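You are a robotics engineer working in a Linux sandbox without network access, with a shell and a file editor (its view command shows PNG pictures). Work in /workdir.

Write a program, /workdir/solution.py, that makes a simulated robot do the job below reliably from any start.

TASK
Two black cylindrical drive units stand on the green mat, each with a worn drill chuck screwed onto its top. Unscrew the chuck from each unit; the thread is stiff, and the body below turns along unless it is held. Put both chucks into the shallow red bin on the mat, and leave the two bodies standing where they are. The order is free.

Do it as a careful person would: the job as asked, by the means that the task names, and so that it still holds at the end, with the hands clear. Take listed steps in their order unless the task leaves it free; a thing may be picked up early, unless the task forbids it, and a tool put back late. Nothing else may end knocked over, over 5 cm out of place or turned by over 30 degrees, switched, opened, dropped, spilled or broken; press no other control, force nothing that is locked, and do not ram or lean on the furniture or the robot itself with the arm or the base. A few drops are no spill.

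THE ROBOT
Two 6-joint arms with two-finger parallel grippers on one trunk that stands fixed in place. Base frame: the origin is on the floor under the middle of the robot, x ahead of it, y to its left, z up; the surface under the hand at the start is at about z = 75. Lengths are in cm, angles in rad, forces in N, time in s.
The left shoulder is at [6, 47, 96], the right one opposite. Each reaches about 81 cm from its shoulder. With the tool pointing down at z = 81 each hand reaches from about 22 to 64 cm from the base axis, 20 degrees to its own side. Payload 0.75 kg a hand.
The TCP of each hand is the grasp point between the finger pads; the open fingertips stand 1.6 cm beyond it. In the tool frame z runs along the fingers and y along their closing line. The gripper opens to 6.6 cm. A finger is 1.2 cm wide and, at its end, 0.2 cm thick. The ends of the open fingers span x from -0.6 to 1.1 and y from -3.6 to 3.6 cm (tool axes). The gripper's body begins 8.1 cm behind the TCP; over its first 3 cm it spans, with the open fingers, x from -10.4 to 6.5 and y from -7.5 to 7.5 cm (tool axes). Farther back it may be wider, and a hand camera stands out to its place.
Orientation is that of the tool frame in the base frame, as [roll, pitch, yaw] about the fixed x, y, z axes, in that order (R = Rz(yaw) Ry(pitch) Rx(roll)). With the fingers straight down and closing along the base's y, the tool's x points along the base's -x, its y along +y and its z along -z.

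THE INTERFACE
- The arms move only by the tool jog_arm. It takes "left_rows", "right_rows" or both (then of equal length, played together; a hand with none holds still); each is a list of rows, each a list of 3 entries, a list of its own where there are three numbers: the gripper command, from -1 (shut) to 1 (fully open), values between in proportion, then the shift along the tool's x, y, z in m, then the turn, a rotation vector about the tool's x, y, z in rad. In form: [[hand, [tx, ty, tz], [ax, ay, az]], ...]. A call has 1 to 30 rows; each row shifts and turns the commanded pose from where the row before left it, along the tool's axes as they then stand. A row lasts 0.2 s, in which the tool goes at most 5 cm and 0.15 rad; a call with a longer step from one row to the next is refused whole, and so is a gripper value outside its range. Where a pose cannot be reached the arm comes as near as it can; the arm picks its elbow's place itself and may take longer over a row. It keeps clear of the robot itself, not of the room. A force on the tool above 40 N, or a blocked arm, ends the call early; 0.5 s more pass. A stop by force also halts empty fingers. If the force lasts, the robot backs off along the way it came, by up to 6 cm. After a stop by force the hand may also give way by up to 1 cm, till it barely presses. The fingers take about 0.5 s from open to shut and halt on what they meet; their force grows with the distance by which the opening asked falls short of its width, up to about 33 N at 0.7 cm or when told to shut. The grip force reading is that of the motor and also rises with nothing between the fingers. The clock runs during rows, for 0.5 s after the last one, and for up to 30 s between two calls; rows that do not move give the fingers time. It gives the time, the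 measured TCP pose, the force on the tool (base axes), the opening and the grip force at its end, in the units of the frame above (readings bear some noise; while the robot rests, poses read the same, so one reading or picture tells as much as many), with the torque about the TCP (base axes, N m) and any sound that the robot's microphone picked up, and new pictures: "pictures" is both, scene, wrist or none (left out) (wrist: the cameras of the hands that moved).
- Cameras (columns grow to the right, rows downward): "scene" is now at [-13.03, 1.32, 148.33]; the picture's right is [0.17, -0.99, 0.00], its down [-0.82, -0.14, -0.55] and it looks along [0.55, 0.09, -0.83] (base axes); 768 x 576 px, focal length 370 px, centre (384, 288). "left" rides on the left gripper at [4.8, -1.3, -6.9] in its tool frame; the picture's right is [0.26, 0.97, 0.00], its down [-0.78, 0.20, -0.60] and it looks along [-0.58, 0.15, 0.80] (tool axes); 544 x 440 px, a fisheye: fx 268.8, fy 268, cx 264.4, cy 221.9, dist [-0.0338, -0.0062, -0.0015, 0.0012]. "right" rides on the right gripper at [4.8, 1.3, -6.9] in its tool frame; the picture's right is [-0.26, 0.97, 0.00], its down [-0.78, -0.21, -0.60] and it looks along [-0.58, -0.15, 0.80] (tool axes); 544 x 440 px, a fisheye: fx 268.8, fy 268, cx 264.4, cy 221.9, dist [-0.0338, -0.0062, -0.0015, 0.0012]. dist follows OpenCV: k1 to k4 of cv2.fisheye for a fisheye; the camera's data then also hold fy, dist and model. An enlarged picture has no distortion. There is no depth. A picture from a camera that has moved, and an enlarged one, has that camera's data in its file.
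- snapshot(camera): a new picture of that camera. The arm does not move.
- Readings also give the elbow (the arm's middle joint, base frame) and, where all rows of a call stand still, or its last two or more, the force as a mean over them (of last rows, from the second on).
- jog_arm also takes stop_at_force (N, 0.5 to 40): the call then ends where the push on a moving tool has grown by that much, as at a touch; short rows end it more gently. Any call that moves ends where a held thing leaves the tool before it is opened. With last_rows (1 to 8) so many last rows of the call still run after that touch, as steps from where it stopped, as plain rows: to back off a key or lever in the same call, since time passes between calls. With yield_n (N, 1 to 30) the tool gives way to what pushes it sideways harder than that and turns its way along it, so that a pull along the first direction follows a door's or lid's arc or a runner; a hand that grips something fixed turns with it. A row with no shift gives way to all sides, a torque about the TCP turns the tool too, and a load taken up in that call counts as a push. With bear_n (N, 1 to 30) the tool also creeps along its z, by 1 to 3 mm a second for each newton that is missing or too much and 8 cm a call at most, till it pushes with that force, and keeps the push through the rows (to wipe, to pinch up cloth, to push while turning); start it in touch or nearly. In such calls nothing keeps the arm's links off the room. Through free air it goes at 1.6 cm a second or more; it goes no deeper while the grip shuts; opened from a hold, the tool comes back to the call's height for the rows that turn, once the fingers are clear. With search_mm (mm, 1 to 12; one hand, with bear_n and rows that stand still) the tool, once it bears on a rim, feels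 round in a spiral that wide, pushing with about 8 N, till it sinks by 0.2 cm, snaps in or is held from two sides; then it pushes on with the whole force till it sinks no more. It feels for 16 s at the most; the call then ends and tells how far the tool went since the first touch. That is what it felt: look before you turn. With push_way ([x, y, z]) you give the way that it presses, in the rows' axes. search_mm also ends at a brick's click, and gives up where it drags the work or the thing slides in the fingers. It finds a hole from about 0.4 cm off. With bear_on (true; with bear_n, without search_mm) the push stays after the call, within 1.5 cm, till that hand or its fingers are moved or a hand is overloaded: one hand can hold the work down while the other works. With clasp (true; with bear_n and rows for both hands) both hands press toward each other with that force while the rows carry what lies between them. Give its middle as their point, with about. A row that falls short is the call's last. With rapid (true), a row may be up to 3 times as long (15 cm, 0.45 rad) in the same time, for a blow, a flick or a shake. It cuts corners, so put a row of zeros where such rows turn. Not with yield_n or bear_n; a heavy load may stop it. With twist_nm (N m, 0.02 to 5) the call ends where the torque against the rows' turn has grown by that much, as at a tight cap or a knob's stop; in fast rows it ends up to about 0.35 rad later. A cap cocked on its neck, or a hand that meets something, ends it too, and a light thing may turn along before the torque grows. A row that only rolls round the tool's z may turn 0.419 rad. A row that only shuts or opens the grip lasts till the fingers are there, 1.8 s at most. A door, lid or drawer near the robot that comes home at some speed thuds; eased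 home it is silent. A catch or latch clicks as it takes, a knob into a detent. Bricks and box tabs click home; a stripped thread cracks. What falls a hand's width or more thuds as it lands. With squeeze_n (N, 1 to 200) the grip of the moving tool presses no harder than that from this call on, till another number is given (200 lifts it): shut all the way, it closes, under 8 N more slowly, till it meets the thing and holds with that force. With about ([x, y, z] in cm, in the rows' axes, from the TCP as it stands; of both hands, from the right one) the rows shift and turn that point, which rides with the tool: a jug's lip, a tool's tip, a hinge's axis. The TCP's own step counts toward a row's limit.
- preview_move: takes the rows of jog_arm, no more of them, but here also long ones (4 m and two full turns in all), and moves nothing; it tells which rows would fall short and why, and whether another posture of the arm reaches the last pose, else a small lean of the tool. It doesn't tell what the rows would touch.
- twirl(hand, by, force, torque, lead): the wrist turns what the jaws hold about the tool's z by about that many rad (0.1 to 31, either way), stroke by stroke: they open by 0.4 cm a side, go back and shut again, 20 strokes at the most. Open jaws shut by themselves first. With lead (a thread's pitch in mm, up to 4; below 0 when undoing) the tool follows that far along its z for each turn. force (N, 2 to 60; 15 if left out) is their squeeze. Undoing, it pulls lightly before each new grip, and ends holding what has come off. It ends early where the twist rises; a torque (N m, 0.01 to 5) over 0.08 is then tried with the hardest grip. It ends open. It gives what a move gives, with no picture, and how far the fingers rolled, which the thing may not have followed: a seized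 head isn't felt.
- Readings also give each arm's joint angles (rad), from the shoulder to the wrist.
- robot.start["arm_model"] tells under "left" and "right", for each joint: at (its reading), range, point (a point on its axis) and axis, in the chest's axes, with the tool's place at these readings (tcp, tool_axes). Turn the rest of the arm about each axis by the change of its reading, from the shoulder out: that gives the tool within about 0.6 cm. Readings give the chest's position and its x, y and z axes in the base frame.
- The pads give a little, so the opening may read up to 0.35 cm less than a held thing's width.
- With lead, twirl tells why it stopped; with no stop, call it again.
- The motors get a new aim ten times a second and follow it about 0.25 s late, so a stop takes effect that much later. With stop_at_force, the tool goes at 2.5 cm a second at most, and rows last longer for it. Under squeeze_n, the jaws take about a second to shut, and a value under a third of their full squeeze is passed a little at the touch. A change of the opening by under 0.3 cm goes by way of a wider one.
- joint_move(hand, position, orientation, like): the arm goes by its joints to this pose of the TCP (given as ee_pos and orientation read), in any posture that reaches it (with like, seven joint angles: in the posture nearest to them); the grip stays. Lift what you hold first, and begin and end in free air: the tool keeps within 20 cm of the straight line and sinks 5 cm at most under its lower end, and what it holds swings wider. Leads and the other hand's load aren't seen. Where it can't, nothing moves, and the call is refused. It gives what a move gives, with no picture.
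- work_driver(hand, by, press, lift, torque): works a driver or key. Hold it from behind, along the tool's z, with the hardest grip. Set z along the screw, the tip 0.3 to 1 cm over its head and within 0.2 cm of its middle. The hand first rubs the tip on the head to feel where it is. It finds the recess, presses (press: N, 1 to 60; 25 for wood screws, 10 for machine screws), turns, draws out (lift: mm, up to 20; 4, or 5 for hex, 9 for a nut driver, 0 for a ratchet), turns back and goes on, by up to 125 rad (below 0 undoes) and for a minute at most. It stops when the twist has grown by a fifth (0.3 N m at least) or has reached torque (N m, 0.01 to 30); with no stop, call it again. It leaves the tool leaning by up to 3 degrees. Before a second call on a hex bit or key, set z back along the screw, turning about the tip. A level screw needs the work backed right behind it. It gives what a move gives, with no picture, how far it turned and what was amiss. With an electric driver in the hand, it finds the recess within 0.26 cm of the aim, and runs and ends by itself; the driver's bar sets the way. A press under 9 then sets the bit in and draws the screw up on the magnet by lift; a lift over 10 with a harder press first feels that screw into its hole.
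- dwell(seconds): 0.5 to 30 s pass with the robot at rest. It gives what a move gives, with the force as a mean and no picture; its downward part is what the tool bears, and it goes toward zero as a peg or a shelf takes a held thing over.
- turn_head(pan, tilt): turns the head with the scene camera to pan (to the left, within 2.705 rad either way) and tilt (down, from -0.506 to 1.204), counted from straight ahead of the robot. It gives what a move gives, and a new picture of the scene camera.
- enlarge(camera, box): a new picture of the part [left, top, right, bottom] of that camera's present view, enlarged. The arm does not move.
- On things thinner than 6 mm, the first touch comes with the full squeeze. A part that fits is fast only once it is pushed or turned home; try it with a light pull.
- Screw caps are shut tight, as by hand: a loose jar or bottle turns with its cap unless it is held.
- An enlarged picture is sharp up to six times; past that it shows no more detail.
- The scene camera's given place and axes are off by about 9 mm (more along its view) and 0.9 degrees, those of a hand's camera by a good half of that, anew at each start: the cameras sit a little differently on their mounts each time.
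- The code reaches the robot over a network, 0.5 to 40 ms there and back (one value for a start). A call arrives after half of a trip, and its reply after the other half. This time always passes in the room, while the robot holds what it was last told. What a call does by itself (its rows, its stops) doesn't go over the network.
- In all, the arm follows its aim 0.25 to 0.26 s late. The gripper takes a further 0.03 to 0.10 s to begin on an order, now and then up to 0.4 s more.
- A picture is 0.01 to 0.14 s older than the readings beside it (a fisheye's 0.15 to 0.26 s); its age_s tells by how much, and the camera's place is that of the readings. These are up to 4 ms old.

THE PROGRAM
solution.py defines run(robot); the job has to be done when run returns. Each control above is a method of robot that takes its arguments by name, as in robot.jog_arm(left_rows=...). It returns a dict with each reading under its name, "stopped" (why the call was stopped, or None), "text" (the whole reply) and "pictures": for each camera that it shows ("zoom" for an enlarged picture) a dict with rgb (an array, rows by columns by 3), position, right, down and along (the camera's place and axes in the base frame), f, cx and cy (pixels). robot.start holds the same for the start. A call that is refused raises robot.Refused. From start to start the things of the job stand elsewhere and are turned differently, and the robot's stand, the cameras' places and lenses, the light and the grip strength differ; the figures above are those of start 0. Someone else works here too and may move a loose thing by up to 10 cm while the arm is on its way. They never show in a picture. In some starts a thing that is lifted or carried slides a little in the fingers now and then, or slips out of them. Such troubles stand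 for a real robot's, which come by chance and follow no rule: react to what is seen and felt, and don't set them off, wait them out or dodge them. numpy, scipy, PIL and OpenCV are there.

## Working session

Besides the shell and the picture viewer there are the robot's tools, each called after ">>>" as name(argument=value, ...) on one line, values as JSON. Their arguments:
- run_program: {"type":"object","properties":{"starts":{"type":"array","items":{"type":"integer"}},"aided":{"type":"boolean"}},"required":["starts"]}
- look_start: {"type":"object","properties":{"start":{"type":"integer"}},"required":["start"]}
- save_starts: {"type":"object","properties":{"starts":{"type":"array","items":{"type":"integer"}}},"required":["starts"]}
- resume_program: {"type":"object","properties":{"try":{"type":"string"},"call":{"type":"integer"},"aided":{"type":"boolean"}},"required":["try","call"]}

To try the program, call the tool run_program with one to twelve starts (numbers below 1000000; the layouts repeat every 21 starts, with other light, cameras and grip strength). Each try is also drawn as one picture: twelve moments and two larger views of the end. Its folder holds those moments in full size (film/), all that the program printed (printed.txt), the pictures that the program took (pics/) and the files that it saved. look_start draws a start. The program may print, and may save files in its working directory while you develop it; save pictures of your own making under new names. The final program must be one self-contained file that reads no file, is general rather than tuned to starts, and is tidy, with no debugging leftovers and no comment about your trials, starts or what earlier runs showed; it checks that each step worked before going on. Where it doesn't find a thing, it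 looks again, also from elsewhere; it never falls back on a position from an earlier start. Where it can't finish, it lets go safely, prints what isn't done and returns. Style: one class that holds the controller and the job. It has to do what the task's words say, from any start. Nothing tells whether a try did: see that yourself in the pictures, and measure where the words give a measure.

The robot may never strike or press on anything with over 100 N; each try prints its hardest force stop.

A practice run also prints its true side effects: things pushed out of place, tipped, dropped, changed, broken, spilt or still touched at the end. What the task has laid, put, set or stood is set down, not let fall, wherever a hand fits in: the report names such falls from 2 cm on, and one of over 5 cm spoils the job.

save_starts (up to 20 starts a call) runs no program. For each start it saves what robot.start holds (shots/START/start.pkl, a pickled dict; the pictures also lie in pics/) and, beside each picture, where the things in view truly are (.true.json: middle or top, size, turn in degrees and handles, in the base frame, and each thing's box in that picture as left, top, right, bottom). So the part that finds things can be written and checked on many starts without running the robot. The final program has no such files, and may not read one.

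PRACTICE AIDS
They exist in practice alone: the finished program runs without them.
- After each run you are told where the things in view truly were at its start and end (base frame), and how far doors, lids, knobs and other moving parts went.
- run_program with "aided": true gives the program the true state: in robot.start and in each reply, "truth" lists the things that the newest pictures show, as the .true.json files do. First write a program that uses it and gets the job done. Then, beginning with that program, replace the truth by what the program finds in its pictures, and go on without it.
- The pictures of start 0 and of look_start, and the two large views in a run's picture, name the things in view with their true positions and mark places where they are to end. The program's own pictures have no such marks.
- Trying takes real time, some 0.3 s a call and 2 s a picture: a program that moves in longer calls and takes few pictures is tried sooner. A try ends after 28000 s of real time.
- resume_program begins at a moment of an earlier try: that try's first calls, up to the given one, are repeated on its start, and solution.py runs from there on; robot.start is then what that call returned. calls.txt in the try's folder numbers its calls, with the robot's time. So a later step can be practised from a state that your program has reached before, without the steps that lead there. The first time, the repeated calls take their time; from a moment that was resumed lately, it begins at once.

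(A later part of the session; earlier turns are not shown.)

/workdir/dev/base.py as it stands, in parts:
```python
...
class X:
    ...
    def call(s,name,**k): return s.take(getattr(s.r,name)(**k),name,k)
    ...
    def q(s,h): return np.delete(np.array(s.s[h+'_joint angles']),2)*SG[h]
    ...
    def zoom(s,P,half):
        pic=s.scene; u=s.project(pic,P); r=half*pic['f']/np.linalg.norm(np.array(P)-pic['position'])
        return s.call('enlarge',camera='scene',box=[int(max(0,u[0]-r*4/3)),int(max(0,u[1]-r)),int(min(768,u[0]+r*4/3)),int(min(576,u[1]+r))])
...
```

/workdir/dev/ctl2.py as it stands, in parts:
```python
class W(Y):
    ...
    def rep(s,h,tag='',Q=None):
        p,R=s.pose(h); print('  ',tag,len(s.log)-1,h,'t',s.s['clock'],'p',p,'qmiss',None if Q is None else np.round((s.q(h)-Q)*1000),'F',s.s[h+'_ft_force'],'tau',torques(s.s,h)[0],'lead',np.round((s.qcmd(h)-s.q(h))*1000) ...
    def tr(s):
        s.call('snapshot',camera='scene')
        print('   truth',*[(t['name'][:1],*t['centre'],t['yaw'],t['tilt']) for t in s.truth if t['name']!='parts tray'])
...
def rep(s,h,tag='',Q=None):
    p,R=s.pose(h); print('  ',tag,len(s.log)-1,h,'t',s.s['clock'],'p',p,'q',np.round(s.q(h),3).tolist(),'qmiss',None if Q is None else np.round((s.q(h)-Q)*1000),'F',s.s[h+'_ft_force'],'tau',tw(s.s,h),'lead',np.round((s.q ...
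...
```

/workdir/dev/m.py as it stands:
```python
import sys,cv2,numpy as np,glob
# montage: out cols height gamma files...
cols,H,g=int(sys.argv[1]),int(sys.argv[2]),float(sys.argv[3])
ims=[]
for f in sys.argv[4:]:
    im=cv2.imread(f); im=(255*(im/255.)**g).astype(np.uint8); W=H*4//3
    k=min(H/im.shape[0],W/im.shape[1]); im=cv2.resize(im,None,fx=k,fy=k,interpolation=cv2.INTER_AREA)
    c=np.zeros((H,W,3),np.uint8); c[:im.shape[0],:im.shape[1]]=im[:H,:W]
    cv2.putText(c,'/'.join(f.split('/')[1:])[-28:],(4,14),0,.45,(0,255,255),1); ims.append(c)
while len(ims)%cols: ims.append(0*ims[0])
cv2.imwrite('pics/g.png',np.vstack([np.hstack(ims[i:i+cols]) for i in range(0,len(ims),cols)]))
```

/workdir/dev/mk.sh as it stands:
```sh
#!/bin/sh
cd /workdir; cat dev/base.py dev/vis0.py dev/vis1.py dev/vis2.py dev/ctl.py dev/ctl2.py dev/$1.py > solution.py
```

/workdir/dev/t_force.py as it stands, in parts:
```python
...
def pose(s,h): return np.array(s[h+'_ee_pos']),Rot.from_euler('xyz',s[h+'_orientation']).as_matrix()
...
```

View /workdir/pics/g.png

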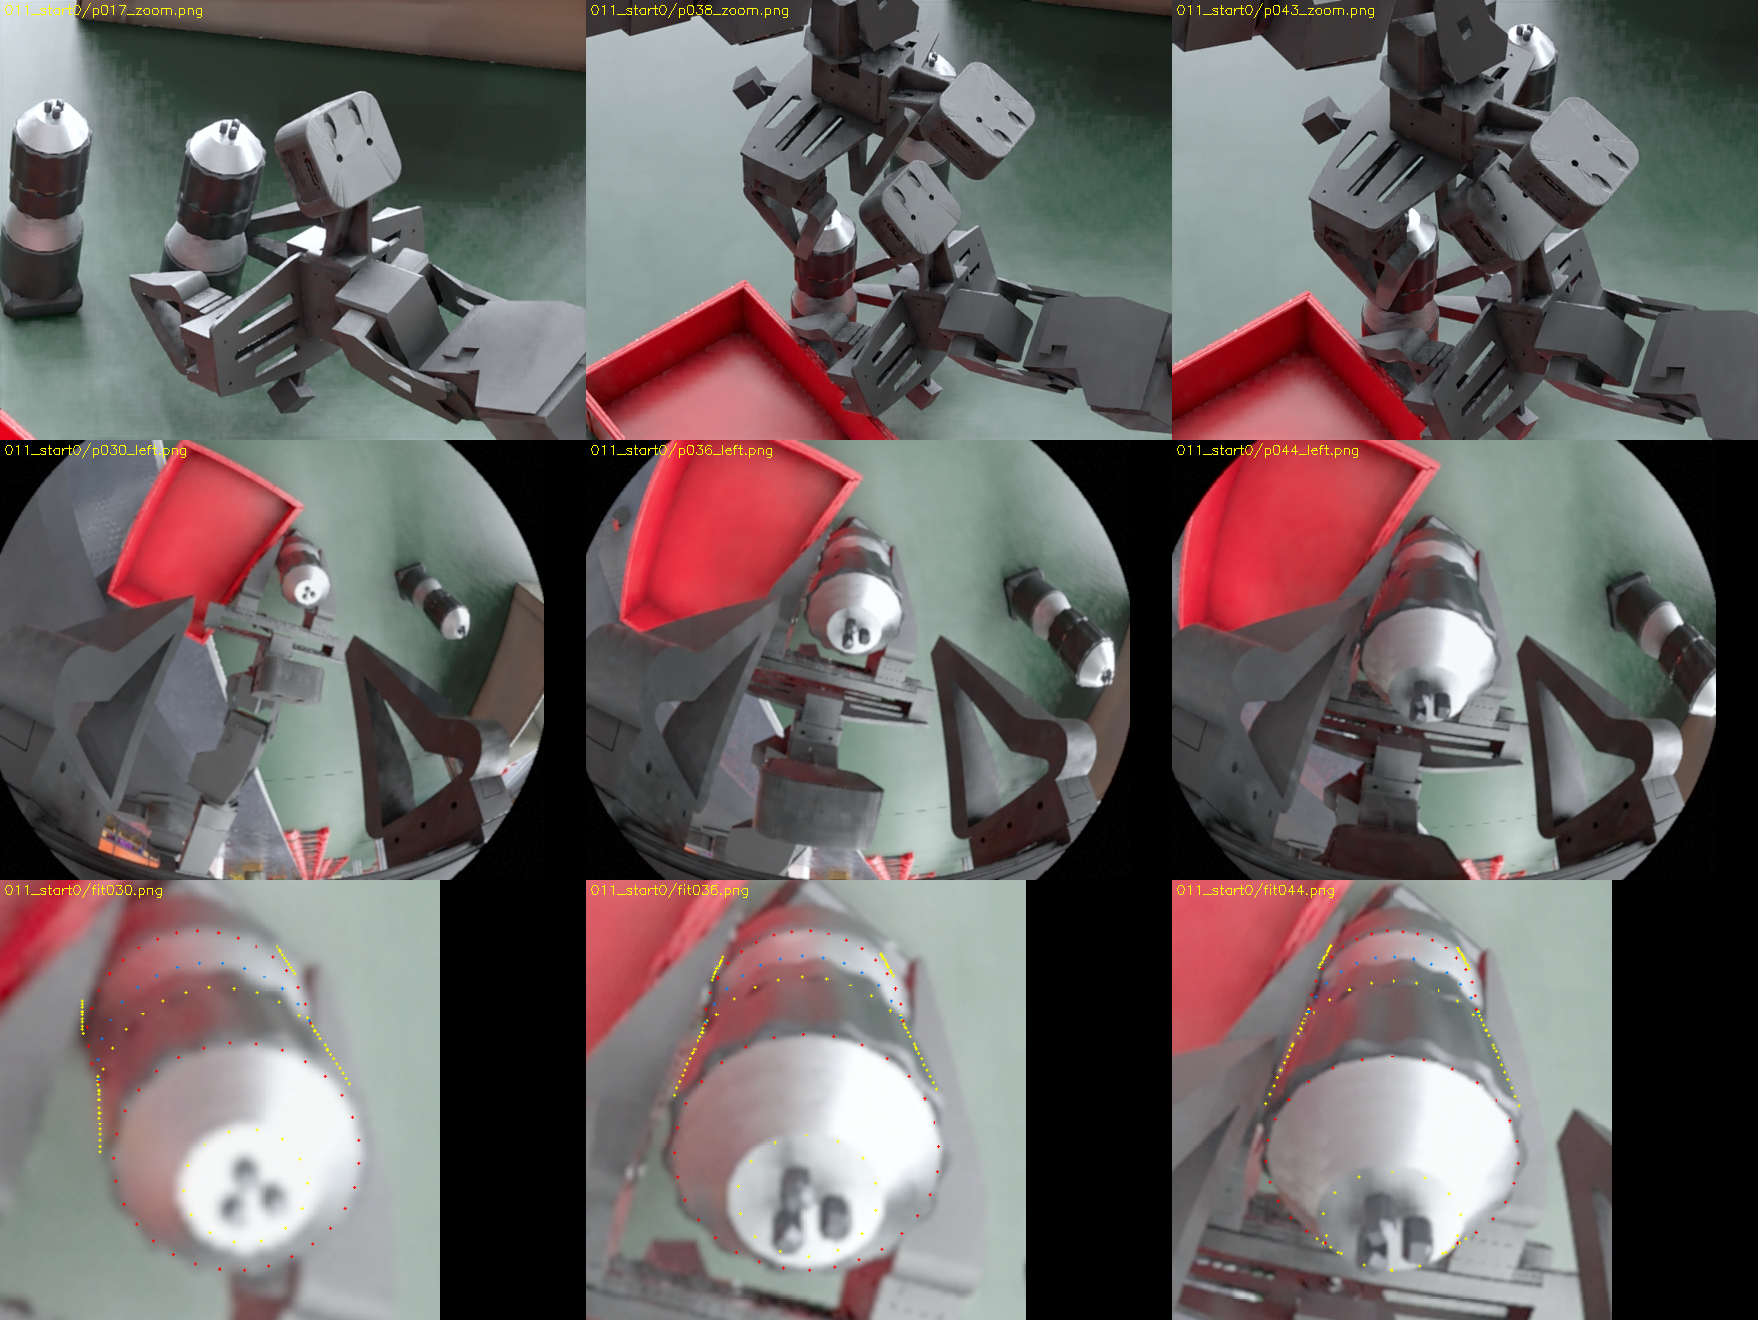

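```bash
cd /workdir; cat > dev/e10.py <<'EOF'
def run(robot):
    x=W(robot); h='right'; o='left'; x.g[h]=-1; x.rep(h); x.rep(o)
    x.call('snapshot',camera='scene')
    x.call('jog_arm',left_rows=[[1,[0,0,0],[0,0,.25]]]*2); x.cmd[o]=x.pose(o); x.rep(o)
    for i in range(14):
        r=x.call('twirl',hand=o,by=-1.0,force=40,lead=-1.25); x.cmd[o]=x.pose(o); x.rep(o); x.rep(h); x.tr()
        if i in (0,3): x.zoom(np.array([43.8,7,88]),12); x.call('snapshot',camera=o)
        if r['left_grip_width']<4.3: break
        x.call('jog_arm',left_rows=[[1,[0,0,0],[0,0,(1.17+.5-x.q(o)[5])/3]]]*3); x.cmd[o]=x.pose(o); x.rep(o)
    x.zoom(np.array([43.8,7,88]),12); x.call('snapshot',camera=o)
EOF
dev/mk.sh e10
```

```text
(no output)
```

>>> resume_program(try="runs/011_start0", call=44, aided=true)

```text
start 0: the program ran to its end; ended at 80 s after 8 calls; force stops 1, the hardest at 40 N; side effects: drive was pushed out of place; asm rework was pushed out of place; drive is still touched; drive/cap is still touched; picture: runs/014_start0/film.png
truly, at the start (base frame, cm): drive unit middle [59.9, 4.7, 78.6], turned -162.0 degrees; keyless chuck middle [59.9, 4.7, 85.5], turned -162.0 degrees; parts bin middle [39.7, 8.3, 77.3], turned -131.0 degrees; drive unit middle [59.8, -4.4, 78.6], turned -159.0 degrees; keyless chuck middle [59.8, -4.4, 85.5], turned -159.0 degrees
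truly, at the end (base frame, cm): drive unit middle [59.9, 4.7, 78.6], turned -162.0 degrees; keyless chuck middle [59.9, 4.7, 85.5], turned -162.0 degrees; parts bin middle [32.5, 13.5, 77.3], turned -134.0 degrees; drive unit middle [45.4, 8.3, 79.1], turned -134.0 degrees; keyless chuck middle [46.5, 8.9, 85.8], turned -134.0 degrees
    0 right t 41.6 p [41.27 11.83 79.93] q [0.974, 0.976, 1.321, -0.585, -0.358, 0.457] qmiss None F [5.7, 1.1, 0.9] tau [2.07 0.79 1.02] lead [ 0. -0.  0.  1. -2.  0.] w 4.26
    0 left t 41.6 p [44.28  8.72 85.29] q [-0.778, 0.763, 1.089, -0.021, 1.276, 1.182] qmiss None F [5.4, -3.9, -5.1] tau [-0.55 -3.36 -0.92] lead [ 1. -1.  2. -2. -2. -1.] w 6.6
    2 left t 42.7 p [44.14  8.6  85.44] q [-0.778, 0.761, 1.089, -0.026, 1.279, 1.66] qmiss None F [-3.4, 6.1, -6.2] tau [-1.05 -2.71 -2.34] lead [-1. -0. -2. -2.  1.  1.] w 6.6
   >> 3 twirl fingers rolled: -0.768 | strokes: 2 | stopped: the grip shut on nothing
    3 left t 79.8 p [43.69 10.81 84.73] q [-0.742, 0.661, 1.297, -0.072, 1.115, -0.218] qmiss None F [-1.9, -2.1, 5.7] tau [1.22 3.81 2.51] lead [ 1.  0.  3.  1. -2. -1.] w 0.0
    3 right t 79.8 p [43.19 10.69 80.18] q [0.944, 0.972, 1.323, -0.565, -0.358, 0.492] qmiss None F [11.4, -5.5, 0.3] tau [6.25 0.08 0.35] lead [ 30.   4.  -2. -19.  -2. -35.] w 4.19
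   truth ('d', 59.9, 4.7, 78.6, -162.0, 0) ('k', 59.9, 4.7, 85.5, -162.0, 0) ('p', 32.5, 13.5, 77.3, -134.0, 0) ('d', 45.4, 8.3, 79.1, -134.0, 10) ('k', 46.5, 8.9, 85.8, -134.0, 10)
   >> 5 enlarge 5.38 times; it has an f, cx and cy of its own
   >> 7 enlarge 5.38 times; it has an f, cx and cy of its own
```

```bash
cd /workdir; cut -c1-420 runs/014_start0/printed.txt
```

```text
    0 right t 41.6 p [41.27 11.83 79.93] q [0.974, 0.976, 1.321, -0.585, -0.358, 0.457] qmiss None F [5.7, 1.1, 0.9] tau [2.07 0.79 1.02] lead [ 0. -0.  0.  1. -2.  0.] w 4.26
    0 left t 41.6 p [44.28  8.72 85.29] q [-0.778, 0.763, 1.089, -0.021, 1.276, 1.182] qmiss None F [5.4, -3.9, -5.1] tau [-0.55 -3.36 -0.92] lead [ 1. -1.  2. -2. -2. -1.] w 6.6
    2 left t 42.7 p [44.14  8.6  85.44] q [-0.778, 0.761, 1.089, -0.026, 1.279, 1.66] qmiss None F [-3.4, 6.1, -6.2] tau [-1.05 -2.71 -2.34] lead [-1. -0. -2. -2.  1.  1.] w 6.6
   >> 3 twirl fingers rolled: -0.768 | strokes: 2 | stopped: the grip shut on nothing
    3 left t 79.8 p [43.69 10.81 84.73] q [-0.742, 0.661, 1.297, -0.072, 1.115, -0.218] qmiss None F [-1.9, -2.1, 5.7] tau [1.22 3.81 2.51] lead [ 1.  0.  3.  1. -2. -1.] w 0.0
    3 right t 79.8 p [43.19 10.69 80.18] q [0.944, 0.972, 1.323, -0.565, -0.358, 0.492] qmiss None F [11.4, -5.5, 0.3] tau [6.25 0.08 0.35] lead [ 30.   4.  -2. -19.  -2. -35.] w 4.19
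   truth ('d', 59.9, 4.7, 78.6, -162.0, 0) ('k', 59.9, 4.7, 85.5, -162.0, 0) ('p', 32.5, 13.5, 77.3, -134.0, 0) ('d', 45.4, 8.3, 79.1, -134.0, 10) ('k', 46.5, 8.9, 85.8, -134.0, 10)
   >> 5 enlarge 5.38 times; it has an f, cx and cy of its own
   >> 7 enlarge 5.38 times; it has an f, cx and cy of its own
```

```bash
cd /workdir; python3 dev/m.py 2 500 0.7 runs/014_start0/p005_zoom.png runs/014_start0/p006_left.png; cat runs/014_start0/calls.txt; ls runs/014_start0/film
```

```text
1 1.9 s joint_move
2 1.9 s preview_move
3 5.1 s joint_move
4 6.2 s dwell
5 6.2 s snapshot
6 8.4 s jog_arm
7 9.3 s jog_arm
8 9.4 s snapshot
9 11.5 s jog_arm
10 12.5 s jog_arm
11 13.4 s jog_arm
12 13.4 s snapshot
13 16.0 s jog_arm
14 17.2 s jog_arm
15 18.1 s jog_arm
16 18.1 s snapshot
17 18.9 s enlarge
18 18.9 s snapshot
19 20.4 s jog_arm
20 20.5 s snapshot
21 20.5 s snapshot
22 23.3 s jog_arm
23 23.4 s snapshot
24 27.4 s jog_arm
25 27.4 s snapshot
26 27.4 s snapshot
27 28.0 s enlarge
28 30.0 s joint_move
29 31.0 s dwell
30 31.1 s snapshot
31 33.4 s jog_arm
32 33.4 s snapshot
33 35.1 s jog_arm
34 36.1 s jog_arm
35 37.0 s jog_arm
36 37.0 s snapshot
37 37.8 s snapshot
38 37.9 s enlarge
39 39.5 s jog_arm
40 40.4 s jog_arm
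41 41.4 s jog_arm
42 41.4 s snapshot
43 41.5 s enlarge
44 41.6 s snapshot
45 41.7 s snapshot
46 42.7 s jog_arm
47 79.8 s twirl
48 79.8 s snapshot
49 79.9 s enlarge
50 80.0 s snapshot
51 80.1 s enlarge
52 80.2 s snapshot
00_19s.png
01_27s.png
02_27s.png
03_33s.png
04_39s.png
05_39s.png
06_42s.png
07_42s.png
08_80s.png
09_80s.png
10_80s.png
11_80s.png
```

View /workdir/pics/g.png

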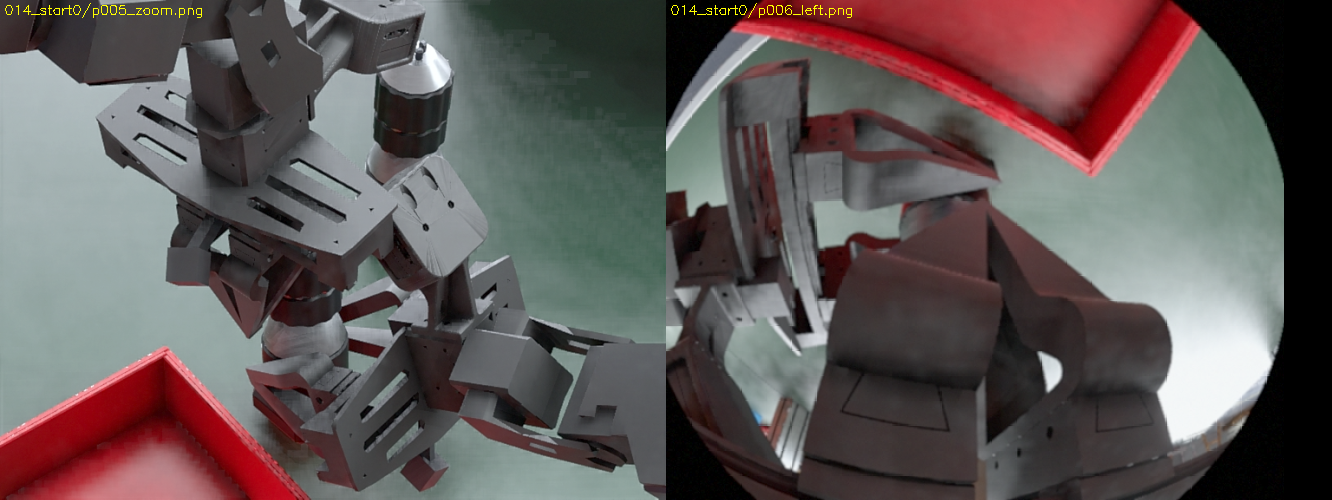

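View /workdir/runs/014_start0/film.png

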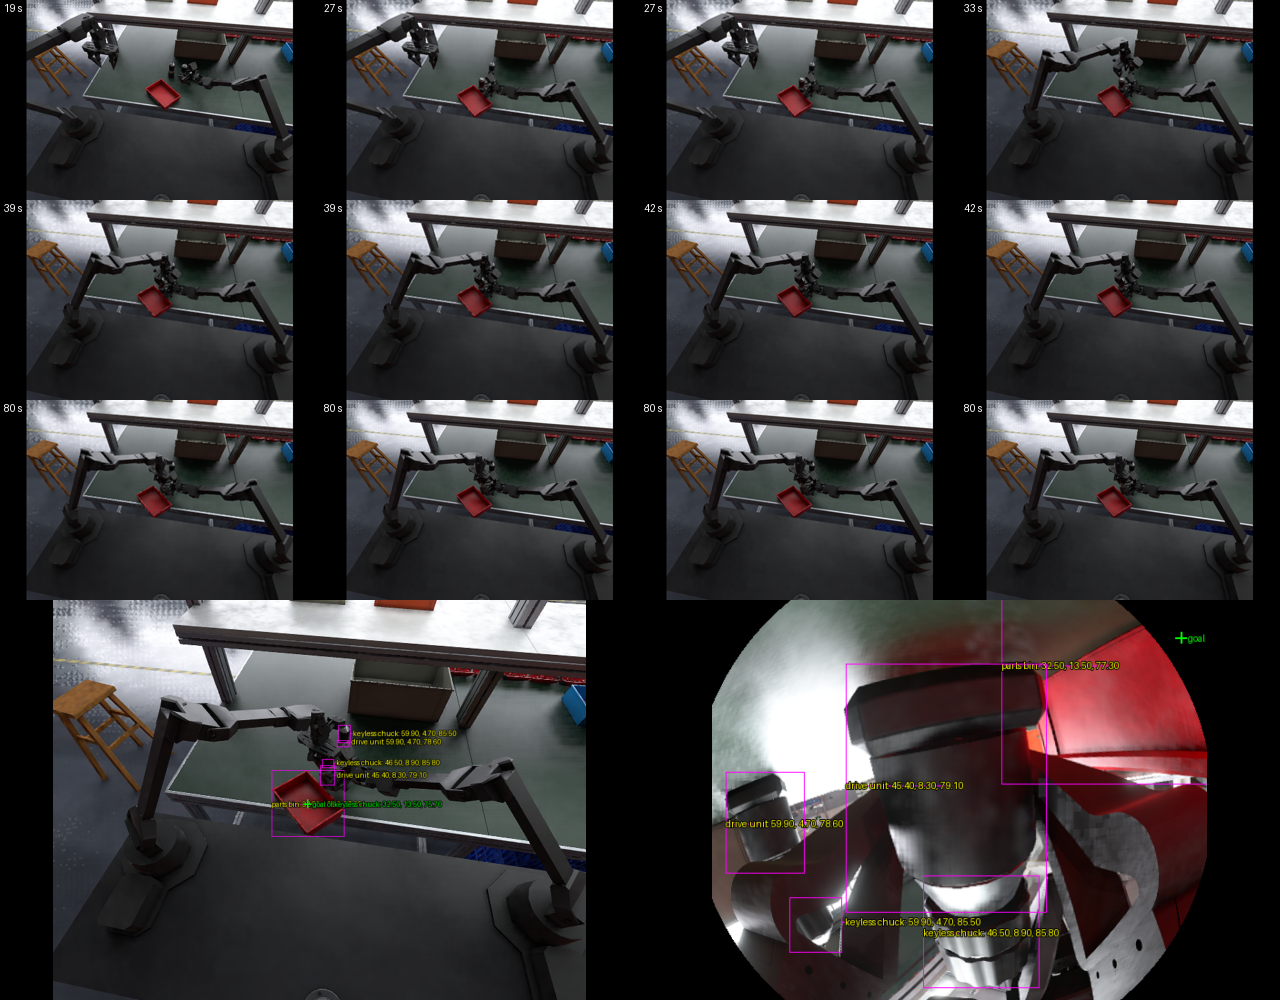

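```bash
cd /workdir; cat > dev/e10.py <<'EOF'
def run(robot):
    x=W(robot); h='right'; o='left'; x.g[h]=-1; x.rep(h); x.rep(o)
    x.call('snapshot',camera='scene')
    def roll(a,g):
        n=int(abs(a)/.2)+1; return [[g,[0,0,0],[0,0,a/n]]]*n
    def go(rows,tag):
        x.call('jog_arm',left_rows=rows); x.cmd[o]=x.pose(o); print(tag,len(x.log)-1,x.s['clock'],'p',x.pose(o)[0],'q5 %.2f'%x.q(o)[5],'w',x.s['left_grip_width'],x.s['left_grasp_force'],'T',x.s['left_wrist_torque'],'F',x.s['left_ft_force'],'| holder',x.pose(h)[0],x.s['right_grip_width'],x.s['right_wrist_torque'])
    go(roll(.5,1),'wind')
    for i in range(24):
        go([[-1,[0,0,0],[0,0,0]]],'shut')
        if i==0:
            x.zoom(np.array([43.8,7,88]),12); x.call('snapshot',camera=o)
            for k in range(5): go(roll(-.2,-1),'turn')
            x.zoom(np.array([43.8,7,88]),12); x.call('snapshot',camera=o)
        else: go(roll(-1,-1),'turn')
        x.tr()
        go([[.65,[0,0,0],[0,0,0]]]*2+roll(1,.65),'back')
    x.zoom(np.array([43.8,7,88]),12); x.call('snapshot',camera=o)
EOF
dev/mk.sh e10
```

```text
(no output)
```

>>> resume_program(try="runs/011_start0", call=44, aided=true)

```text
start 0: the program ran to its end; ended at 182 s after 108 calls; force stops 0; side effects: drive was pushed out of place; asm rework was pushed out of place; drive is still touched; drive/cap is still touched; picture: runs/015_start0/film.png
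truly, at the start (base frame, cm): drive unit middle [59.9, 4.7, 78.6], turned -162.0 degrees; keyless chuck middle [59.9, 4.7, 85.5], turned -162.0 degrees; parts bin middle [39.7, 8.3, 77.3], turned -131.0 degrees; drive unit middle [59.8, -4.4, 78.6], turned -159.0 degrees; keyless chuck middle [59.8, -4.4, 85.5], turned -159.0 degrees
truly, at the end (base frame, cm): drive unit middle [59.9, 4.7, 78.6], turned -162.0 degrees; keyless chuck middle [59.9, 4.7, 85.5], turned -162.0 degrees; parts bin middle [31.5, 14.0, 77.3], turned -132.0 degrees; drive unit middle [42.4, 9.8, 79.7], turned -146.0 degrees; keyless chuck middle [43.8, 13.0, 85.7], turned -21.0 degrees
older [39.89 12.69 80.37] 4.1 [-0.15, -0.2, 0.04]
turn 92 162.7 p [44.74  8.78 86.67] q5 0.70 w 0.0 25.3 T [-0.41, -0.31, -0.25] F [-3.2, 7.4, -1.8] | holder [40.67 12.23 80.35] 4.1 [0.65, 0.09, 0.16]
   truth ('d', 59.9, 4.7, 78.6, -162.0, 0) ('k', 59.9, 4.7, 85.5, -162.0, 0) ('p', 31.6, 14.0, 77.3, -132.0, 0) ('d', 43.1, 10.0, 79.6, -146.0, 27) ('k', 44.6, 12.8, 85.8, -17.0, 27)
back 94 165.3 p [43.9   7.72 86.7 ] q5 1.67 w 5.41 0.2 T [0.11, -0.05, 0.06] F [-1.8, -1.8, 0.2] | holder [40.53 12.34 80.35] 4.1 [0.17, -0.08, 0.25]
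shut 95 166.5 p [44.31  8.03 86.71] q5 1.67 w 0.0 23.1 T [0.05, 0.17, 0.04] F [9.6, -8.4, -0.1] | holder [39.98 12.64 80.36] 4.1 [-0.06, -0.3, 0.04]
turn 96 168.2 p [44.72  8.76 86.62] q5 0.69 w 0.0 22.8 T [-0.45, 0.05, -0.22] F [3.7, 2.2, 0.2] | holder [40.63 12.25 80.34] 4.1 [0.93, 0.11, 0.17]
   truth ('d', 59.9, 4.7, 78.6, -162.0, 0) ('k', 59.9, 4.7, 85.5, -162.0, 0) ('p', 31.6, 14.0, 77.3, -132.0, 0) ('d', 43.1, 10.0, 79.6, -146.0, 27) ('k', 44.6, 12.8, 85.8, -16.0, 27)
back 98 170.9 p [43.89  7.7  86.67] q5 1.66 w 5.45 0.0 T [-0.09, -0.15, 0.1] F [-3.3, -1.0, 0.2] | holder [40.49 12.35 80.35] 4.1 [0.16, -0.09, 0.22]
shut 99 171.8 p [44.25  8.06 86.73] q5 1.67 w 0.0 25.5 T [-0.25, -0.12, 0.07] F [-1.9, 0.8, -1.6] | holder [39.74 12.76 80.35] 4.01 [-0.06, -0.22, 0.02]
turn 100 173.7 p [44.74  8.76 86.65] q5 0.70 w 0.0 26.4 T [-0.31, -0.01, -0.21] F [3.5, 1.6, 0.9] | holder [40.65 12.22 80.31] 4.01 [0.66, 0.04, 0.07]
   truth ('d', 59.9, 4.7, 78.6, -162.0, 0) ('k', 59.9, 4.7, 85.5, -162.0, 0) ('p', 31.5, 14.0, 77.3, -132.0, 0) ('d', 42.9, 9.5, 79.6, -146.0, 28) ('k', 44.4, 12.4, 85.8, -16.0, 28)
back 102 176.3 p [43.76  7.52 86.78] q5 1.66 w 5.45 0.0 T [0.25, 0.16, 0.12] F [-1.4, -4.3, 0.1] | holder [40.08 12.55 80.35] 4.01 [-0.01, -0.04, 0.25]
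shut 103 177.4 p [44.42  8.06 86.78] q5 1.67 w 0.0 24.8 T [-0.2, -0.09, 0.07] F [3.2, -3.1, -0.7] | holder [40.02 12.6  80.34] 4.01 [0.05, -0.29, 0.1]
turn 104 179.2 p [44.75  8.78 86.69] q5 0.70 w 0.0 25.2 T [-0.43, -0.21, -0.23] F [-0.7, 6.4, -0.9] | holder [40.7  12.22 80.34] 4.01 [0.7, 0.09, 0.12]
   truth ('d', 59.9, 4.7, 78.6, -162.0, 0) ('k', 59.9, 4.7, 85.5, -162.0, 0) ('p', 31.5, 14.0, 77.3, -132.0, 0) ('d', 42.9, 9.5, 79.6, -147.0, 29) ('k', 44.5, 12.5, 85.7, -20.0, 29)
back 106 182.1 p [43.9   7.52 86.72] q5 1.67 w 5.44 0.1 T [-0.1, -0.2, 0.1] F [2.6, -8.9, 0.5] | holder [40.15 12.53 80.36] 4.0 [-0.06, -0.05, 0.17]
   >> 107 enlarge 5.38 times; it has an f, cx and cy of its own
```

```bash
cd /workdir; cut -c1-220 runs/015_start0/printed.txt | sed "s/('d', 59.9.*-134.0, 0) (/(/" | grep -v ^back
```

```text
    0 right t 41.6 p [41.28 11.82 79.95] q [0.974, 0.976, 1.321, -0.585, -0.358, 0.457] qmiss None F [6.3, 2.1, -0.4] tau [2.04 0.22 0.96] lead [-0. -1.  0. -4. -2.  4.] w 4.25
    0 left t 41.6 p [44.26  8.7  85.29] q [-0.778, 0.763, 1.089, -0.021, 1.276, 1.182] qmiss None F [5.5, -3.0, -5.2] tau [-0.93 -3.36 -1.  ] lead [ 0. -2.  3. -3. -3. -1.] w 6.6
wind 2 42.9 p [44.14  8.62 85.44] q5 1.66 w 6.6 0.4 T [-0.33, -0.03, 0.17] F [-0.8, 1.4, -6.2] | holder [41.25 11.82 79.93] 4.25 [0.23, -0.2, 0.09]
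shut 3 44.3 p [44.03  8.91 85.53] q5 1.66 w 4.14 33.2 T [0.67, 0.92, 0.28] F [8.2, -5.6, 2.4] | holder [41.57 11.63 79.99] 4.31 [0.38, -0.1, -0.16]
   >> 4 enlarge 5.38 times; it has an f, cx and cy of its own
turn 6 45.4 p [44.05  8.86 85.53] q5 1.49 w 4.13 32.6 T [0.73, 0.59, -0.05] F [3.1, 0.1, -0.1] | holder [41.57 11.63 79.98] 4.31 [0.07, 0.22, 0.14]
turn 7 46.4 p [44.09  8.82 85.52] q5 1.28 w 4.13 32.8 T [0.68, 0.8, -0.02] F [11.3, -8.9, 2.2] | holder [41.57 11.62 79.98] 4.31 [0.2, 0.08, 0.16]
turn 8 47.3 p [44.15  8.79 85.55] q5 1.09 w 4.13 32.3 T [0.52, 0.35, -0.05] F [6.3, -5.4, -0.8] | holder [41.57 11.62 79.98] 4.31 [0.08, 0.1, 0.2]
turn 9 48.3 p [44.17  8.79 85.57] q5 0.88 w 4.1 32.1 T [0.07, 0.2, -0.03] F [-3.7, 5.8, -0.2] | holder [41.53 11.63 79.98] 4.31 [0.02, 0.08, 0.06]
turn 10 49.2 p [44.39  8.92 85.61] q5 0.72 w 4.08 31.9 T [-1.47, 0.12, -0.65] F [-2.7, 10.9, 1.3] | holder [41.62 11.59 80.  ] 4.25 [1.92, 0.01, 0.65]
   >> 11 enlarge 5.38 times; it has an f, cx and cy of its own
   truth ('d', 44.1, 9.5, 78.8, -141.0, 4) ('k', 44.5, 9.3, 85.7, -87.0, 4)
shut 15 53.3 p [44.    8.77 85.71] q5 1.65 w 4.14 32.6 T [0.52, 0.95, 0.47] F [2.2, -1.9, -0.5] | holder [41.64 11.53 79.89] 4.28 [0.19, -0.32, -0.34]
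turn 16 55.0 p [44.44  8.87 85.72] q5 0.72 w 4.09 32.0 T [-1.45, -0.07, -0.63] F [2.0, 3.7, 0.6] | holder [41.72 11.48 79.91] 4.25 [1.77, 0.2, 0.66]
   truth ('d', 44.1, 9.3, 78.8, -140.0, 3) ('k', 44.5, 9.3, 85.7, -87.0, 3)
shut 19 62.8 p [42.97  7.83 85.95] q5 1.58 w 4.04 33.0 T [2.08, 2.19, 1.51] F [-3.1, -6.6, 2.2] | holder [41.37 11.59 79.65] 4.52 [-1.68, -1.86, -1.65]
turn 20 64.6 p [44.72  8.79 86.28] q5 0.73 w 0.02 24.8 T [-1.33, -0.14, -0.76] F [2.2, 5.4, -2.3] | holder [40.39 12.38 80.19] 4.13 [1.7, 0.33, 0.3]
   truth ('d', 59.9, 4.7, 78.6, -162.0, 0) ('k', 59.9, 4.7, 85.5, -162.0, 0) ('p', 31.9, 13.8, 77.3, -132.0, 0) ('d', 42.8, 10.1, 79.3, -144.0, 19) ('k', 44.1, 12.0, 85.9, 30.0, 19)
shut 23 68.3 p [44.29  8.08 86.59] q5 1.68 w 0.0 26.0 T [0.19, 0.13, -0.05] F [6.9, -5.9, -0.3] | holder [39.93 12.68 80.33] 4.13 [0.33, -0.13, 0.16]
turn 24 70.1 p [44.76  8.76 86.59] q5 0.70 w 0.0 26.0 T [-0.51, 0.03, -0.31] F [2.3, 2.4, 1.3] | holder [40.52 12.33 80.3 ] 4.13 [0.93, 0.07, 0.26]
   truth ('d', 59.9, 4.7, 78.6, -162.0, 0) ('k', 59.9, 4.7, 85.5, -162.0, 0) ('p', 31.6, 14.0, 77.3, -132.0, 0) ('d', 43.0, 10.1, 79.5, -144.0, 22) ('k', 44.2, 12.4, 85.9, 12.0, 22)
shut 27 73.9 p [44.38  8.07 86.64] q5 1.67 w 0.0 25.7 T [0.09, -0.06, 0.02] F [10.9, -11.3, 1.7] | holder [40.05 12.6  80.33] 4.13 [0.11, -0.19, 0.17]
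turn 28 75.6 p [44.84  8.79 86.5 ] q5 0.71 w 0.0 25.9 T [-0.75, -0.31, -0.49] F [2.0, 5.0, -0.3] | holder [40.46 12.35 80.29] 4.13 [1.24, 0.16, 0.31]
   truth ('d', 59.9, 4.7, 78.6, -162.0, 0) ('k', 59.9, 4.7, 85.5, -162.0, 0) ('p', 31.6, 14.0, 77.3, -132.0, 0) ('d', 42.9, 10.1, 79.5, -145.0, 23) ('k', 44.2, 12.5, 85.9, 10.0, 23)
shut 31 79.0 p [44.34  8.07 86.62] q5 1.68 w 0.0 24.9 T [0.04, -0.09, -0.01] F [4.9, -5.2, 1.4] | holder [40.06 12.61 80.33] 4.13 [0.26, -0.19, 0.14]
turn 32 80.8 p [44.74  8.78 86.59] q5 0.70 w 0.0 25.4 T [-0.36, -0.02, -0.26] F [3.9, 1.6, -0.5] | holder [40.54 12.33 80.31] 4.13 [0.75, 0.27, 0.13]
   truth ('d', 59.9, 4.7, 78.6, -162.0, 0) ('k', 59.9, 4.7, 85.5, -162.0, 0) ('p', 31.6, 14.0, 77.3, -132.0, 0) ('d', 43.0, 10.1, 79.5, -145.0, 24) ('k', 44.3, 12.5, 85.9, 4.0, 24)
shut 35 84.3 p [44.26  8.08 86.71] q5 1.67 w 0.0 25.5 T [-0.22, -0.08, 0.09] F [-7.3, 7.3, -3.9] | holder [39.96 12.65 80.36] 4.13 [-0.06, -0.34, 0.09]
turn 36 86.1 p [44.76  8.77 86.64] q5 0.70 w 0.0 25.8 T [-0.46, -0.22, -0.23] F [3.7, 2.7, 0.4] | holder [40.67 12.22 80.3 ] 4.13 [0.71, 0.14, 0.14]
   truth ('d', 59.9, 4.7, 78.6, -162.0, 0) ('k', 59.9, 4.7, 85.5, -162.0, 0) ('p', 31.6, 14.0, 77.3, -132.0, 0) ('d', 43.1, 10.0, 79.5, -145.0, 24) ('k', 44.5, 12.5, 85.9, 0.0, 24)
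shut 39 89.9 p [44.36  8.06 86.73] q5 1.68 w 0.01 23.4 T [0.04, 0.27, 0.08] F [10.5, -9.8, 1.6] | holder [40.04 12.62 80.35] 4.13 [0.03, -0.34, 0.07]
turn 40 91.6 p [44.75  8.75 86.63] q5 0.70 w 0.01 22.9 T [-0.53, -0.3, -0.25] F [0.4, 4.5, -1.2] | holder [40.69 12.22 80.33] 4.13 [0.59, 0.17, 0.12]
   truth ('d', 59.9, 4.7, 78.6, -162.0, 0) ('k', 59.9, 4.7, 85.5, -162.0, 0) ('p', 31.6, 14.0, 77.3, -132.0, 0) ('d', 43.2, 10.0, 79.6, -145.0, 25) ('k', 44.5, 12.6, 85.9, -5.0, 25)
shut 43 95.2 p [44.36  8.09 86.73] q5 1.67 w 0.02 22.3 T [-0.24, -0.12, 0.08] F [-2.1, 1.9, -2.6] | holder [40.09 12.59 80.35] 4.13 [0.06, -0.29, 0.08]
turn 44 96.9 p [44.75  8.78 86.66] q5 0.70 w 0.02 23.6 T [-0.34, 0.05, -0.19] F [2.8, 3.1, 0.7] | holder [40.76 12.21 80.31] 4.13 [0.68, 0.09, 0.15]
   truth ('d', 59.9, 4.7, 78.6, -162.0, 0) ('k', 59.9, 4.7, 85.5, -162.0, 0) ('p', 31.6, 14.0, 77.3, -132.0, 0) ('d', 43.2, 10.0, 79.6, -145.0, 25) ('k', 44.6, 12.6, 85.8, -7.0, 25)
shut 47 100.5 p [44.36  8.09 86.69] q5 1.67 w 0.01 25.7 T [-0.01, 0.16, 0.1] F [5.3, -5.1, 1.0] | holder [40.14 12.56 80.38] 4.13 [0.04, -0.27, 0.05]
turn 48 102.3 p [44.73  8.75 86.64] q5 0.70 w 0.01 25.6 T [-0.3, 0.18, -0.22] F [10.2, -4.1, 3.2] | holder [40.7  12.22 80.35] 4.13 [0.86, 0.04, 0.12]
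   truth ('d', 59.9, 4.7, 78.6, -162.0, 0) ('k', 59.9, 4.7, 85.5, -162.0, 0) ('p', 31.6, 14.0, 77.3, -132.0, 0) ('d', 43.1, 10.0, 79.6, -146.0, 26) ('k', 44.5, 12.7, 85.8, -7.0, 26)
shut 51 106.1 p [44.36  8.06 86.73] q5 1.68 w 0.01 25.5 T [-0.21, -0.16, 0.1] F [-2.9, 2.3, -1.6] | holder [40.02 12.63 80.36] 4.13 [-0.03, -0.26, 0.06]
turn 52 107.8 p [44.77  8.78 86.72] q5 0.70 w 0.01 26.0 T [-0.51, -0.33, -0.28] F [-1.2, 7.4, -2.1] | holder [40.81 12.15 80.34] 4.13 [0.67, 0.09, 0.16]
   truth ('d', 59.9, 4.7, 78.6, -162.0, 0) ('k', 59.9, 4.7, 85.5, -162.0, 0) ('p', 31.6, 14.0, 77.3, -132.0, 0) ('d', 43.2, 9.9, 79.6, -146.0, 26) ('k', 44.6, 12.6, 85.8, -9.0, 26)
shut 55 111.6 p [44.31  8.08 86.75] q5 1.67 w 0.0 23.9 T [0.02, 0.16, 0.07] F [2.3, -3.0, 0.1] | holder [39.94 12.67 80.37] 4.13 [-0.06, -0.25, 0.02]
turn 56 113.4 p [44.73  8.78 86.68] q5 0.70 w 0.0 24.3 T [-0.36, -0.05, -0.2] F [3.6, 2.6, -0.1] | holder [40.74 12.21 80.34] 4.13 [0.68, 0.11, 0.13]
   truth ('d', 59.9, 4.7, 78.6, -162.0, 0) ('k', 59.9, 4.7, 85.5, -162.0, 0) ('p', 31.6, 14.0, 77.3, -132.0, 0) ('d', 43.2, 10.0, 79.6, -146.0, 26) ('k', 44.6, 12.7, 85.8, -10.0, 26)
shut 59 117.2 p [44.4   8.09 86.69] q5 1.68 w 0.02 25.8 T [-0.23, -0.09, -0.03] F [2.8, -3.2, -0.6] | holder [40.14 12.53 80.36] 4.13 [0.12, -0.23, 0.13]
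turn 60 118.9 p [44.74  8.76 86.68] q5 0.70 w 0.02 25.9 T [-0.44, -0.16, -0.21] F [0.2, 5.9, -0.2] | holder [40.75 12.19 80.36] 4.13 [0.67, 0.08, 0.15]
   truth ('d', 59.9, 4.7, 78.6, -162.0, 0) ('k', 59.9, 4.7, 85.5, -162.0, 0) ('p', 31.6, 14.0, 77.3, -132.0, 0) ('d', 43.2, 10.0, 79.6, -146.0, 27) ('k', 44.6, 12.7, 85.8, -12.0, 27)
shut 63 122.7 p [44.31  8.11 86.73] q5 1.68 w 0.0 25.5 T [0.0, 0.24, 0.11] F [-0.1, 0.3, -0.8] | holder [40.08 12.59 80.37] 4.13 [-0.07, -0.31, 0.01]
turn 64 124.4 p [44.78  8.71 86.64] q5 0.70 w 0.0 25.6 T [-0.55, -0.25, -0.23] F [0.5, 3.1, -1.2] | holder [40.74 12.22 80.34] 4.13 [0.67, 0.15, 0.13]
   truth ('d', 59.9, 4.7, 78.6, -162.0, 0) ('k', 59.9, 4.7, 85.5, -162.0, 0) ('p', 31.6, 14.0, 77.3, -132.0, 0) ('d', 43.2, 10.0, 79.6, -146.0, 27) ('k', 44.6, 12.8, 85.8, -15.0, 27)
shut 67 128.2 p [44.31  8.16 86.69] q5 1.67 w 0.0 25.3 T [-0.28, -0.14, 0.11] F [-6.9, 6.8, -3.4] | holder [40.1  12.58 80.38] 4.13 [-0.08, -0.26, 0.05]
turn 68 130.0 p [44.74  8.73 86.64] q5 0.70 w 0.0 25.5 T [-0.47, 0.06, -0.2] F [5.0, 1.5, 1.5] | holder [40.72 12.21 80.34] 4.13 [0.82, 0.05, 0.15]
   truth ('d', 59.9, 4.7, 78.6, -162.0, 0) ('k', 59.9, 4.7, 85.5, -162.0, 0) ('p', 31.6, 14.0, 77.3, -132.0, 0) ('d', 43.2, 10.0, 79.6, -146.0, 27) ('k', 44.6, 12.8, 85.8, -16.0, 27)
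shut 71 133.8 p [44.3   8.14 86.69] q5 1.68 w 0.0 25.3 T [-0.16, -0.2, 0.05] F [-10.7, 11.1, -3.3] | holder [40.08 12.6  80.38] 4.13 [-0.12, -0.27, 0.05]
turn 72 135.5 p [44.76  8.76 86.66] q5 0.70 w 0.0 25.3 T [-0.51, -0.24, -0.23] F [-2.1, 7.1, -2.4] | holder [40.81 12.16 80.35] 4.13 [0.61, 0.05, 0.1]
   truth ('d', 59.9, 4.7, 78.6, -162.0, 0) ('k', 59.9, 4.7, 85.5, -162.0, 0) ('p', 31.6, 14.0, 77.3, -132.0, 0) ('d', 43.3, 9.9, 79.6, -146.0, 27) ('k', 44.7, 12.7, 85.8, -17.0, 27)
shut 75 139.3 p [44.35  8.05 86.7 ] q5 1.67 w 0.0 24.8 T [-0.05, -0.11, 0.01] F [3.8, -3.7, 0.6] | holder [40.11 12.56 80.35] 4.13 [0.03, -0.18, 0.13]
turn 76 141.1 p [44.78  8.73 86.64] q5 0.69 w 0.0 25.9 T [-0.57, -0.25, -0.24] F [2.9, 3.1, 0.5] | holder [40.71 12.23 80.37] 4.13 [0.77, 0.13, 0.13]
   truth ('d', 59.9, 4.7, 78.6, -162.0, 0) ('k', 59.9, 4.7, 85.5, -162.0, 0) ('p', 31.6, 14.0, 77.3, -132.0, 0) ('d', 43.1, 10.0, 79.6, -146.0, 27) ('k', 44.6, 12.8, 85.8, -17.0, 27)
shut 79 144.9 p [44.25  8.14 86.69] q5 1.68 w 0.0 25.9 T [-0.21, -0.17, 0.1] F [-2.8, 3.3, -2.0] | holder [40.08 12.59 80.35] 4.1 [-0.08, -0.25, 0.04]
turn 80 146.6 p [44.78  8.75 86.62] q5 0.70 w 0.0 26.2 T [-0.54, -0.37, -0.23] F [1.6, 4.0, -0.8] | holder [40.67 12.23 80.35] 4.1 [0.63, 0.16, 0.16]
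   truth ('d', 59.9, 4.7, 78.6, -162.0, 0) ('k', 59.9, 4.7, 85.5, -162.0, 0) ('p', 31.6, 14.0, 77.3, -132.0, 0) ('d', 43.1, 10.0, 79.6, -146.0, 27) ('k', 44.6, 12.8, 85.8, -18.0, 27)
shut 83 150.2 p [44.29  8.13 86.69] q5 1.67 w 0.0 25.3 T [-0.18, -0.19, 0.07] F [-2.9, 4.8, -3.1] | holder [40.08 12.57 80.36] 4.1 [-0.04, -0.23, 0.06]
turn 84 151.9 p [44.71  8.73 86.62] q5 0.70 w 0.0 25.3 T [-0.52, -0.39, -0.27] F [-3.3, 6.7, -1.2] | holder [40.68 12.23 80.34] 4.1 [0.57, 0.12, 0.1]
   truth ('d', 59.9, 4.7, 78.6, -162.0, 0) ('k', 59.9, 4.7, 85.5, -162.0, 0) ('p', 31.6, 14.0, 77.3, -132.0, 0) ('d', 43.1, 10.0, 79.6, -146.0, 27) ('k', 44.6, 12.8, 85.8, -16.0, 27)
shut 87 155.6 p [44.26  8.17 86.69] q5 1.67 w 0.01 26.2 T [-0.24, -0.15, 0.05] F [-4.8, 3.7, -1.4] | holder [40.07 12.6  80.37] 4.1 [-0.04, -0.18, 0.06]
turn 88 157.3 p [44.76  8.71 86.65] q5 0.69 w 0.01 25.4 T [-0.12, 0.24, -0.16] F [10.3, -6.1, 1.9] | holder [40.73 12.21 80.34] 4.1 [0.64, 0.03, -0.04]
   truth ('d', 59.9, 4.7, 78.6, -162.0, 0) ('k', 59.9, 4.7, 85.5, -162.0, 0) ('p', 31.6, 14.0, 77.3, -132.0, 0) ('d', 43.2, 10.0, 79.6, -146.0, 27) ('k', 44.6, 12.8, 85.8, -16.0, 27)
shut 91 160.9 p [44.24  8.12 86.71] q5 1.67 w 0.0 25.5 T [-0.21, -0.14, 0.07] F [-2.0, 3.4, -2.5] | holder [39.89 12.69 80.37] 4.1 [-0.15, -0.2, 0.04]
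turn 92 162.7 p [44.74  8.78 86.67] q5 0.70 w 0.0 25.3 T [-0.41, -0.31, -0.25] F [-3.2, 7.4, -1.8] | holder [40.67 12.23 80.35] 4.1 [0.65, 0.09, 0.16]
   truth ('d', 59.9, 4.7, 78.6, -162.0, 0) ('k', 59.9, 4.7, 85.5, -162.0, 0) ('p', 31.6, 14.0, 77.3, -132.0, 0) ('d', 43.1, 10.0, 79.6, -146.0, 27) ('k', 44.6, 12.8, 85.8, -17.0, 27)
shut 95 166.5 p [44.31  8.03 86.71] q5 1.67 w 0.0 23.1 T [0.05, 0.17, 0.04] F [9.6, -8.4, -0.1] | holder [39.98 12.64 80.36] 4.1 [-0.06, -0.3, 0.04]
turn 96 168.2 p [44.72  8.76 86.62] q5 0.69 w 0.0 22.8 T [-0.45, 0.05, -0.22] F [3.7, 2.2, 0.2] | holder [40.63 12.25 80.34] 4.1 [0.93, 0.11, 0.17]
   truth ('d', 59.9, 4.7, 78.6, -162.0, 0) ('k', 59.9, 4.7, 85.5, -162.0, 0) ('p', 31.6, 14.0, 77.3, -132.0, 0) ('d', 43.1, 10.0, 79.6, -146.0, 27) ('k', 44.6, 12.8, 85.8, -16.0, 27)
shut 99 171.8 p [44.25  8.06 86.73] q5 1.67 w 0.0 25.5 T [-0.25, -0.12, 0.07] F [-1.9, 0.8, -1.6] | holder [39.74 12.76 80.35] 4.01 [-0.06, -0.22, 0.02]
turn 100 173.7 p [44.74  8.76 86.65] q5 0.70 w 0.0 26.4 T [-0.31, -0.01, -0.21] F [3.5, 1.6, 0.9] | holder [40.65 12.22 80.31] 4.01 [0.66, 0.04, 0.07]
   truth ('d', 59.9, 4.7, 78.6, -162.0, 0) ('k', 59.9, 4.7, 85.5, -162.0, 0) ('p', 31.5, 14.0, 77.3, -132.0, 0) ('d', 42.9, 9.5, 79.6, -146.0, 28) ('k', 44.4, 12.4, 85.8, -16.0, 28)
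shut 103 177.4 p [44.42  8.06 86.78] q5 1.67 w 0.0 24.8 T [-0.2, -0.09, 0.07] F [3.2, -3.1, -0.7] | holder [40.02 12.6  80.34] 4.01 [0.05, -0.29, 0.1]
turn 104 179.2 p [44.75  8.78 86.69] q5 0.70 w 0.0 25.2 T [-0.43, -0.21, -0.23] F [-0.7, 6.4, -0.9] | holder [40.7  12.22 80.34] 4.01 [0.7, 0.09, 0.12]
   truth ('d', 59.9, 4.7, 78.6, -162.0, 0) ('k', 59.9, 4.7, 85.5, -162.0, 0) ('p', 31.5, 14.0, 77.3, -132.0, 0) ('d', 42.9, 9.5, 79.6, -147.0, 29) ('k', 44.5, 12.5, 85.7, -20.0, 29)
   >> 107 enlarge 5.38 times; it has an f, cx and cy of its own
```

```bash
cd /workdir; python3 dev/m.py 2 600 0.7 runs/015_start0/p004_zoom.png runs/015_start0/p005_left.png runs/015_start0/p011_zoom.png runs/015_start0/p012_left.png; grep -E "^(back 1[48]|back 22)" runs/015_start0/printed.txt
```

```text
back 14 51.8 p [43.79  8.57 85.7 ] q5 1.65 w 5.69 6.2 T [-0.34, 0.25, 0.35] F [-8.8, 8.4, -1.0] | holder [41.22 11.81 79.94] 4.25 [0.21, -0.03, -0.16]
back 18 57.3 p [43.32  8.07 85.85] q5 1.64 w 5.76 8.3 T [0.24, 0.63, 0.49] F [0.3, -3.9, 2.9] | holder [41.17 11.79 79.87] 4.25 [-0.11, 0.12, -0.3]
back 22 67.2 p [43.67  7.48 86.61] q5 1.66 w 5.37 0.2 T [-0.17, -0.25, 0.12] F [-6.2, 0.8, -3.1] | holder [39.95 12.67 80.34] 4.13 [0.23, -0.02, 0.2]
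```

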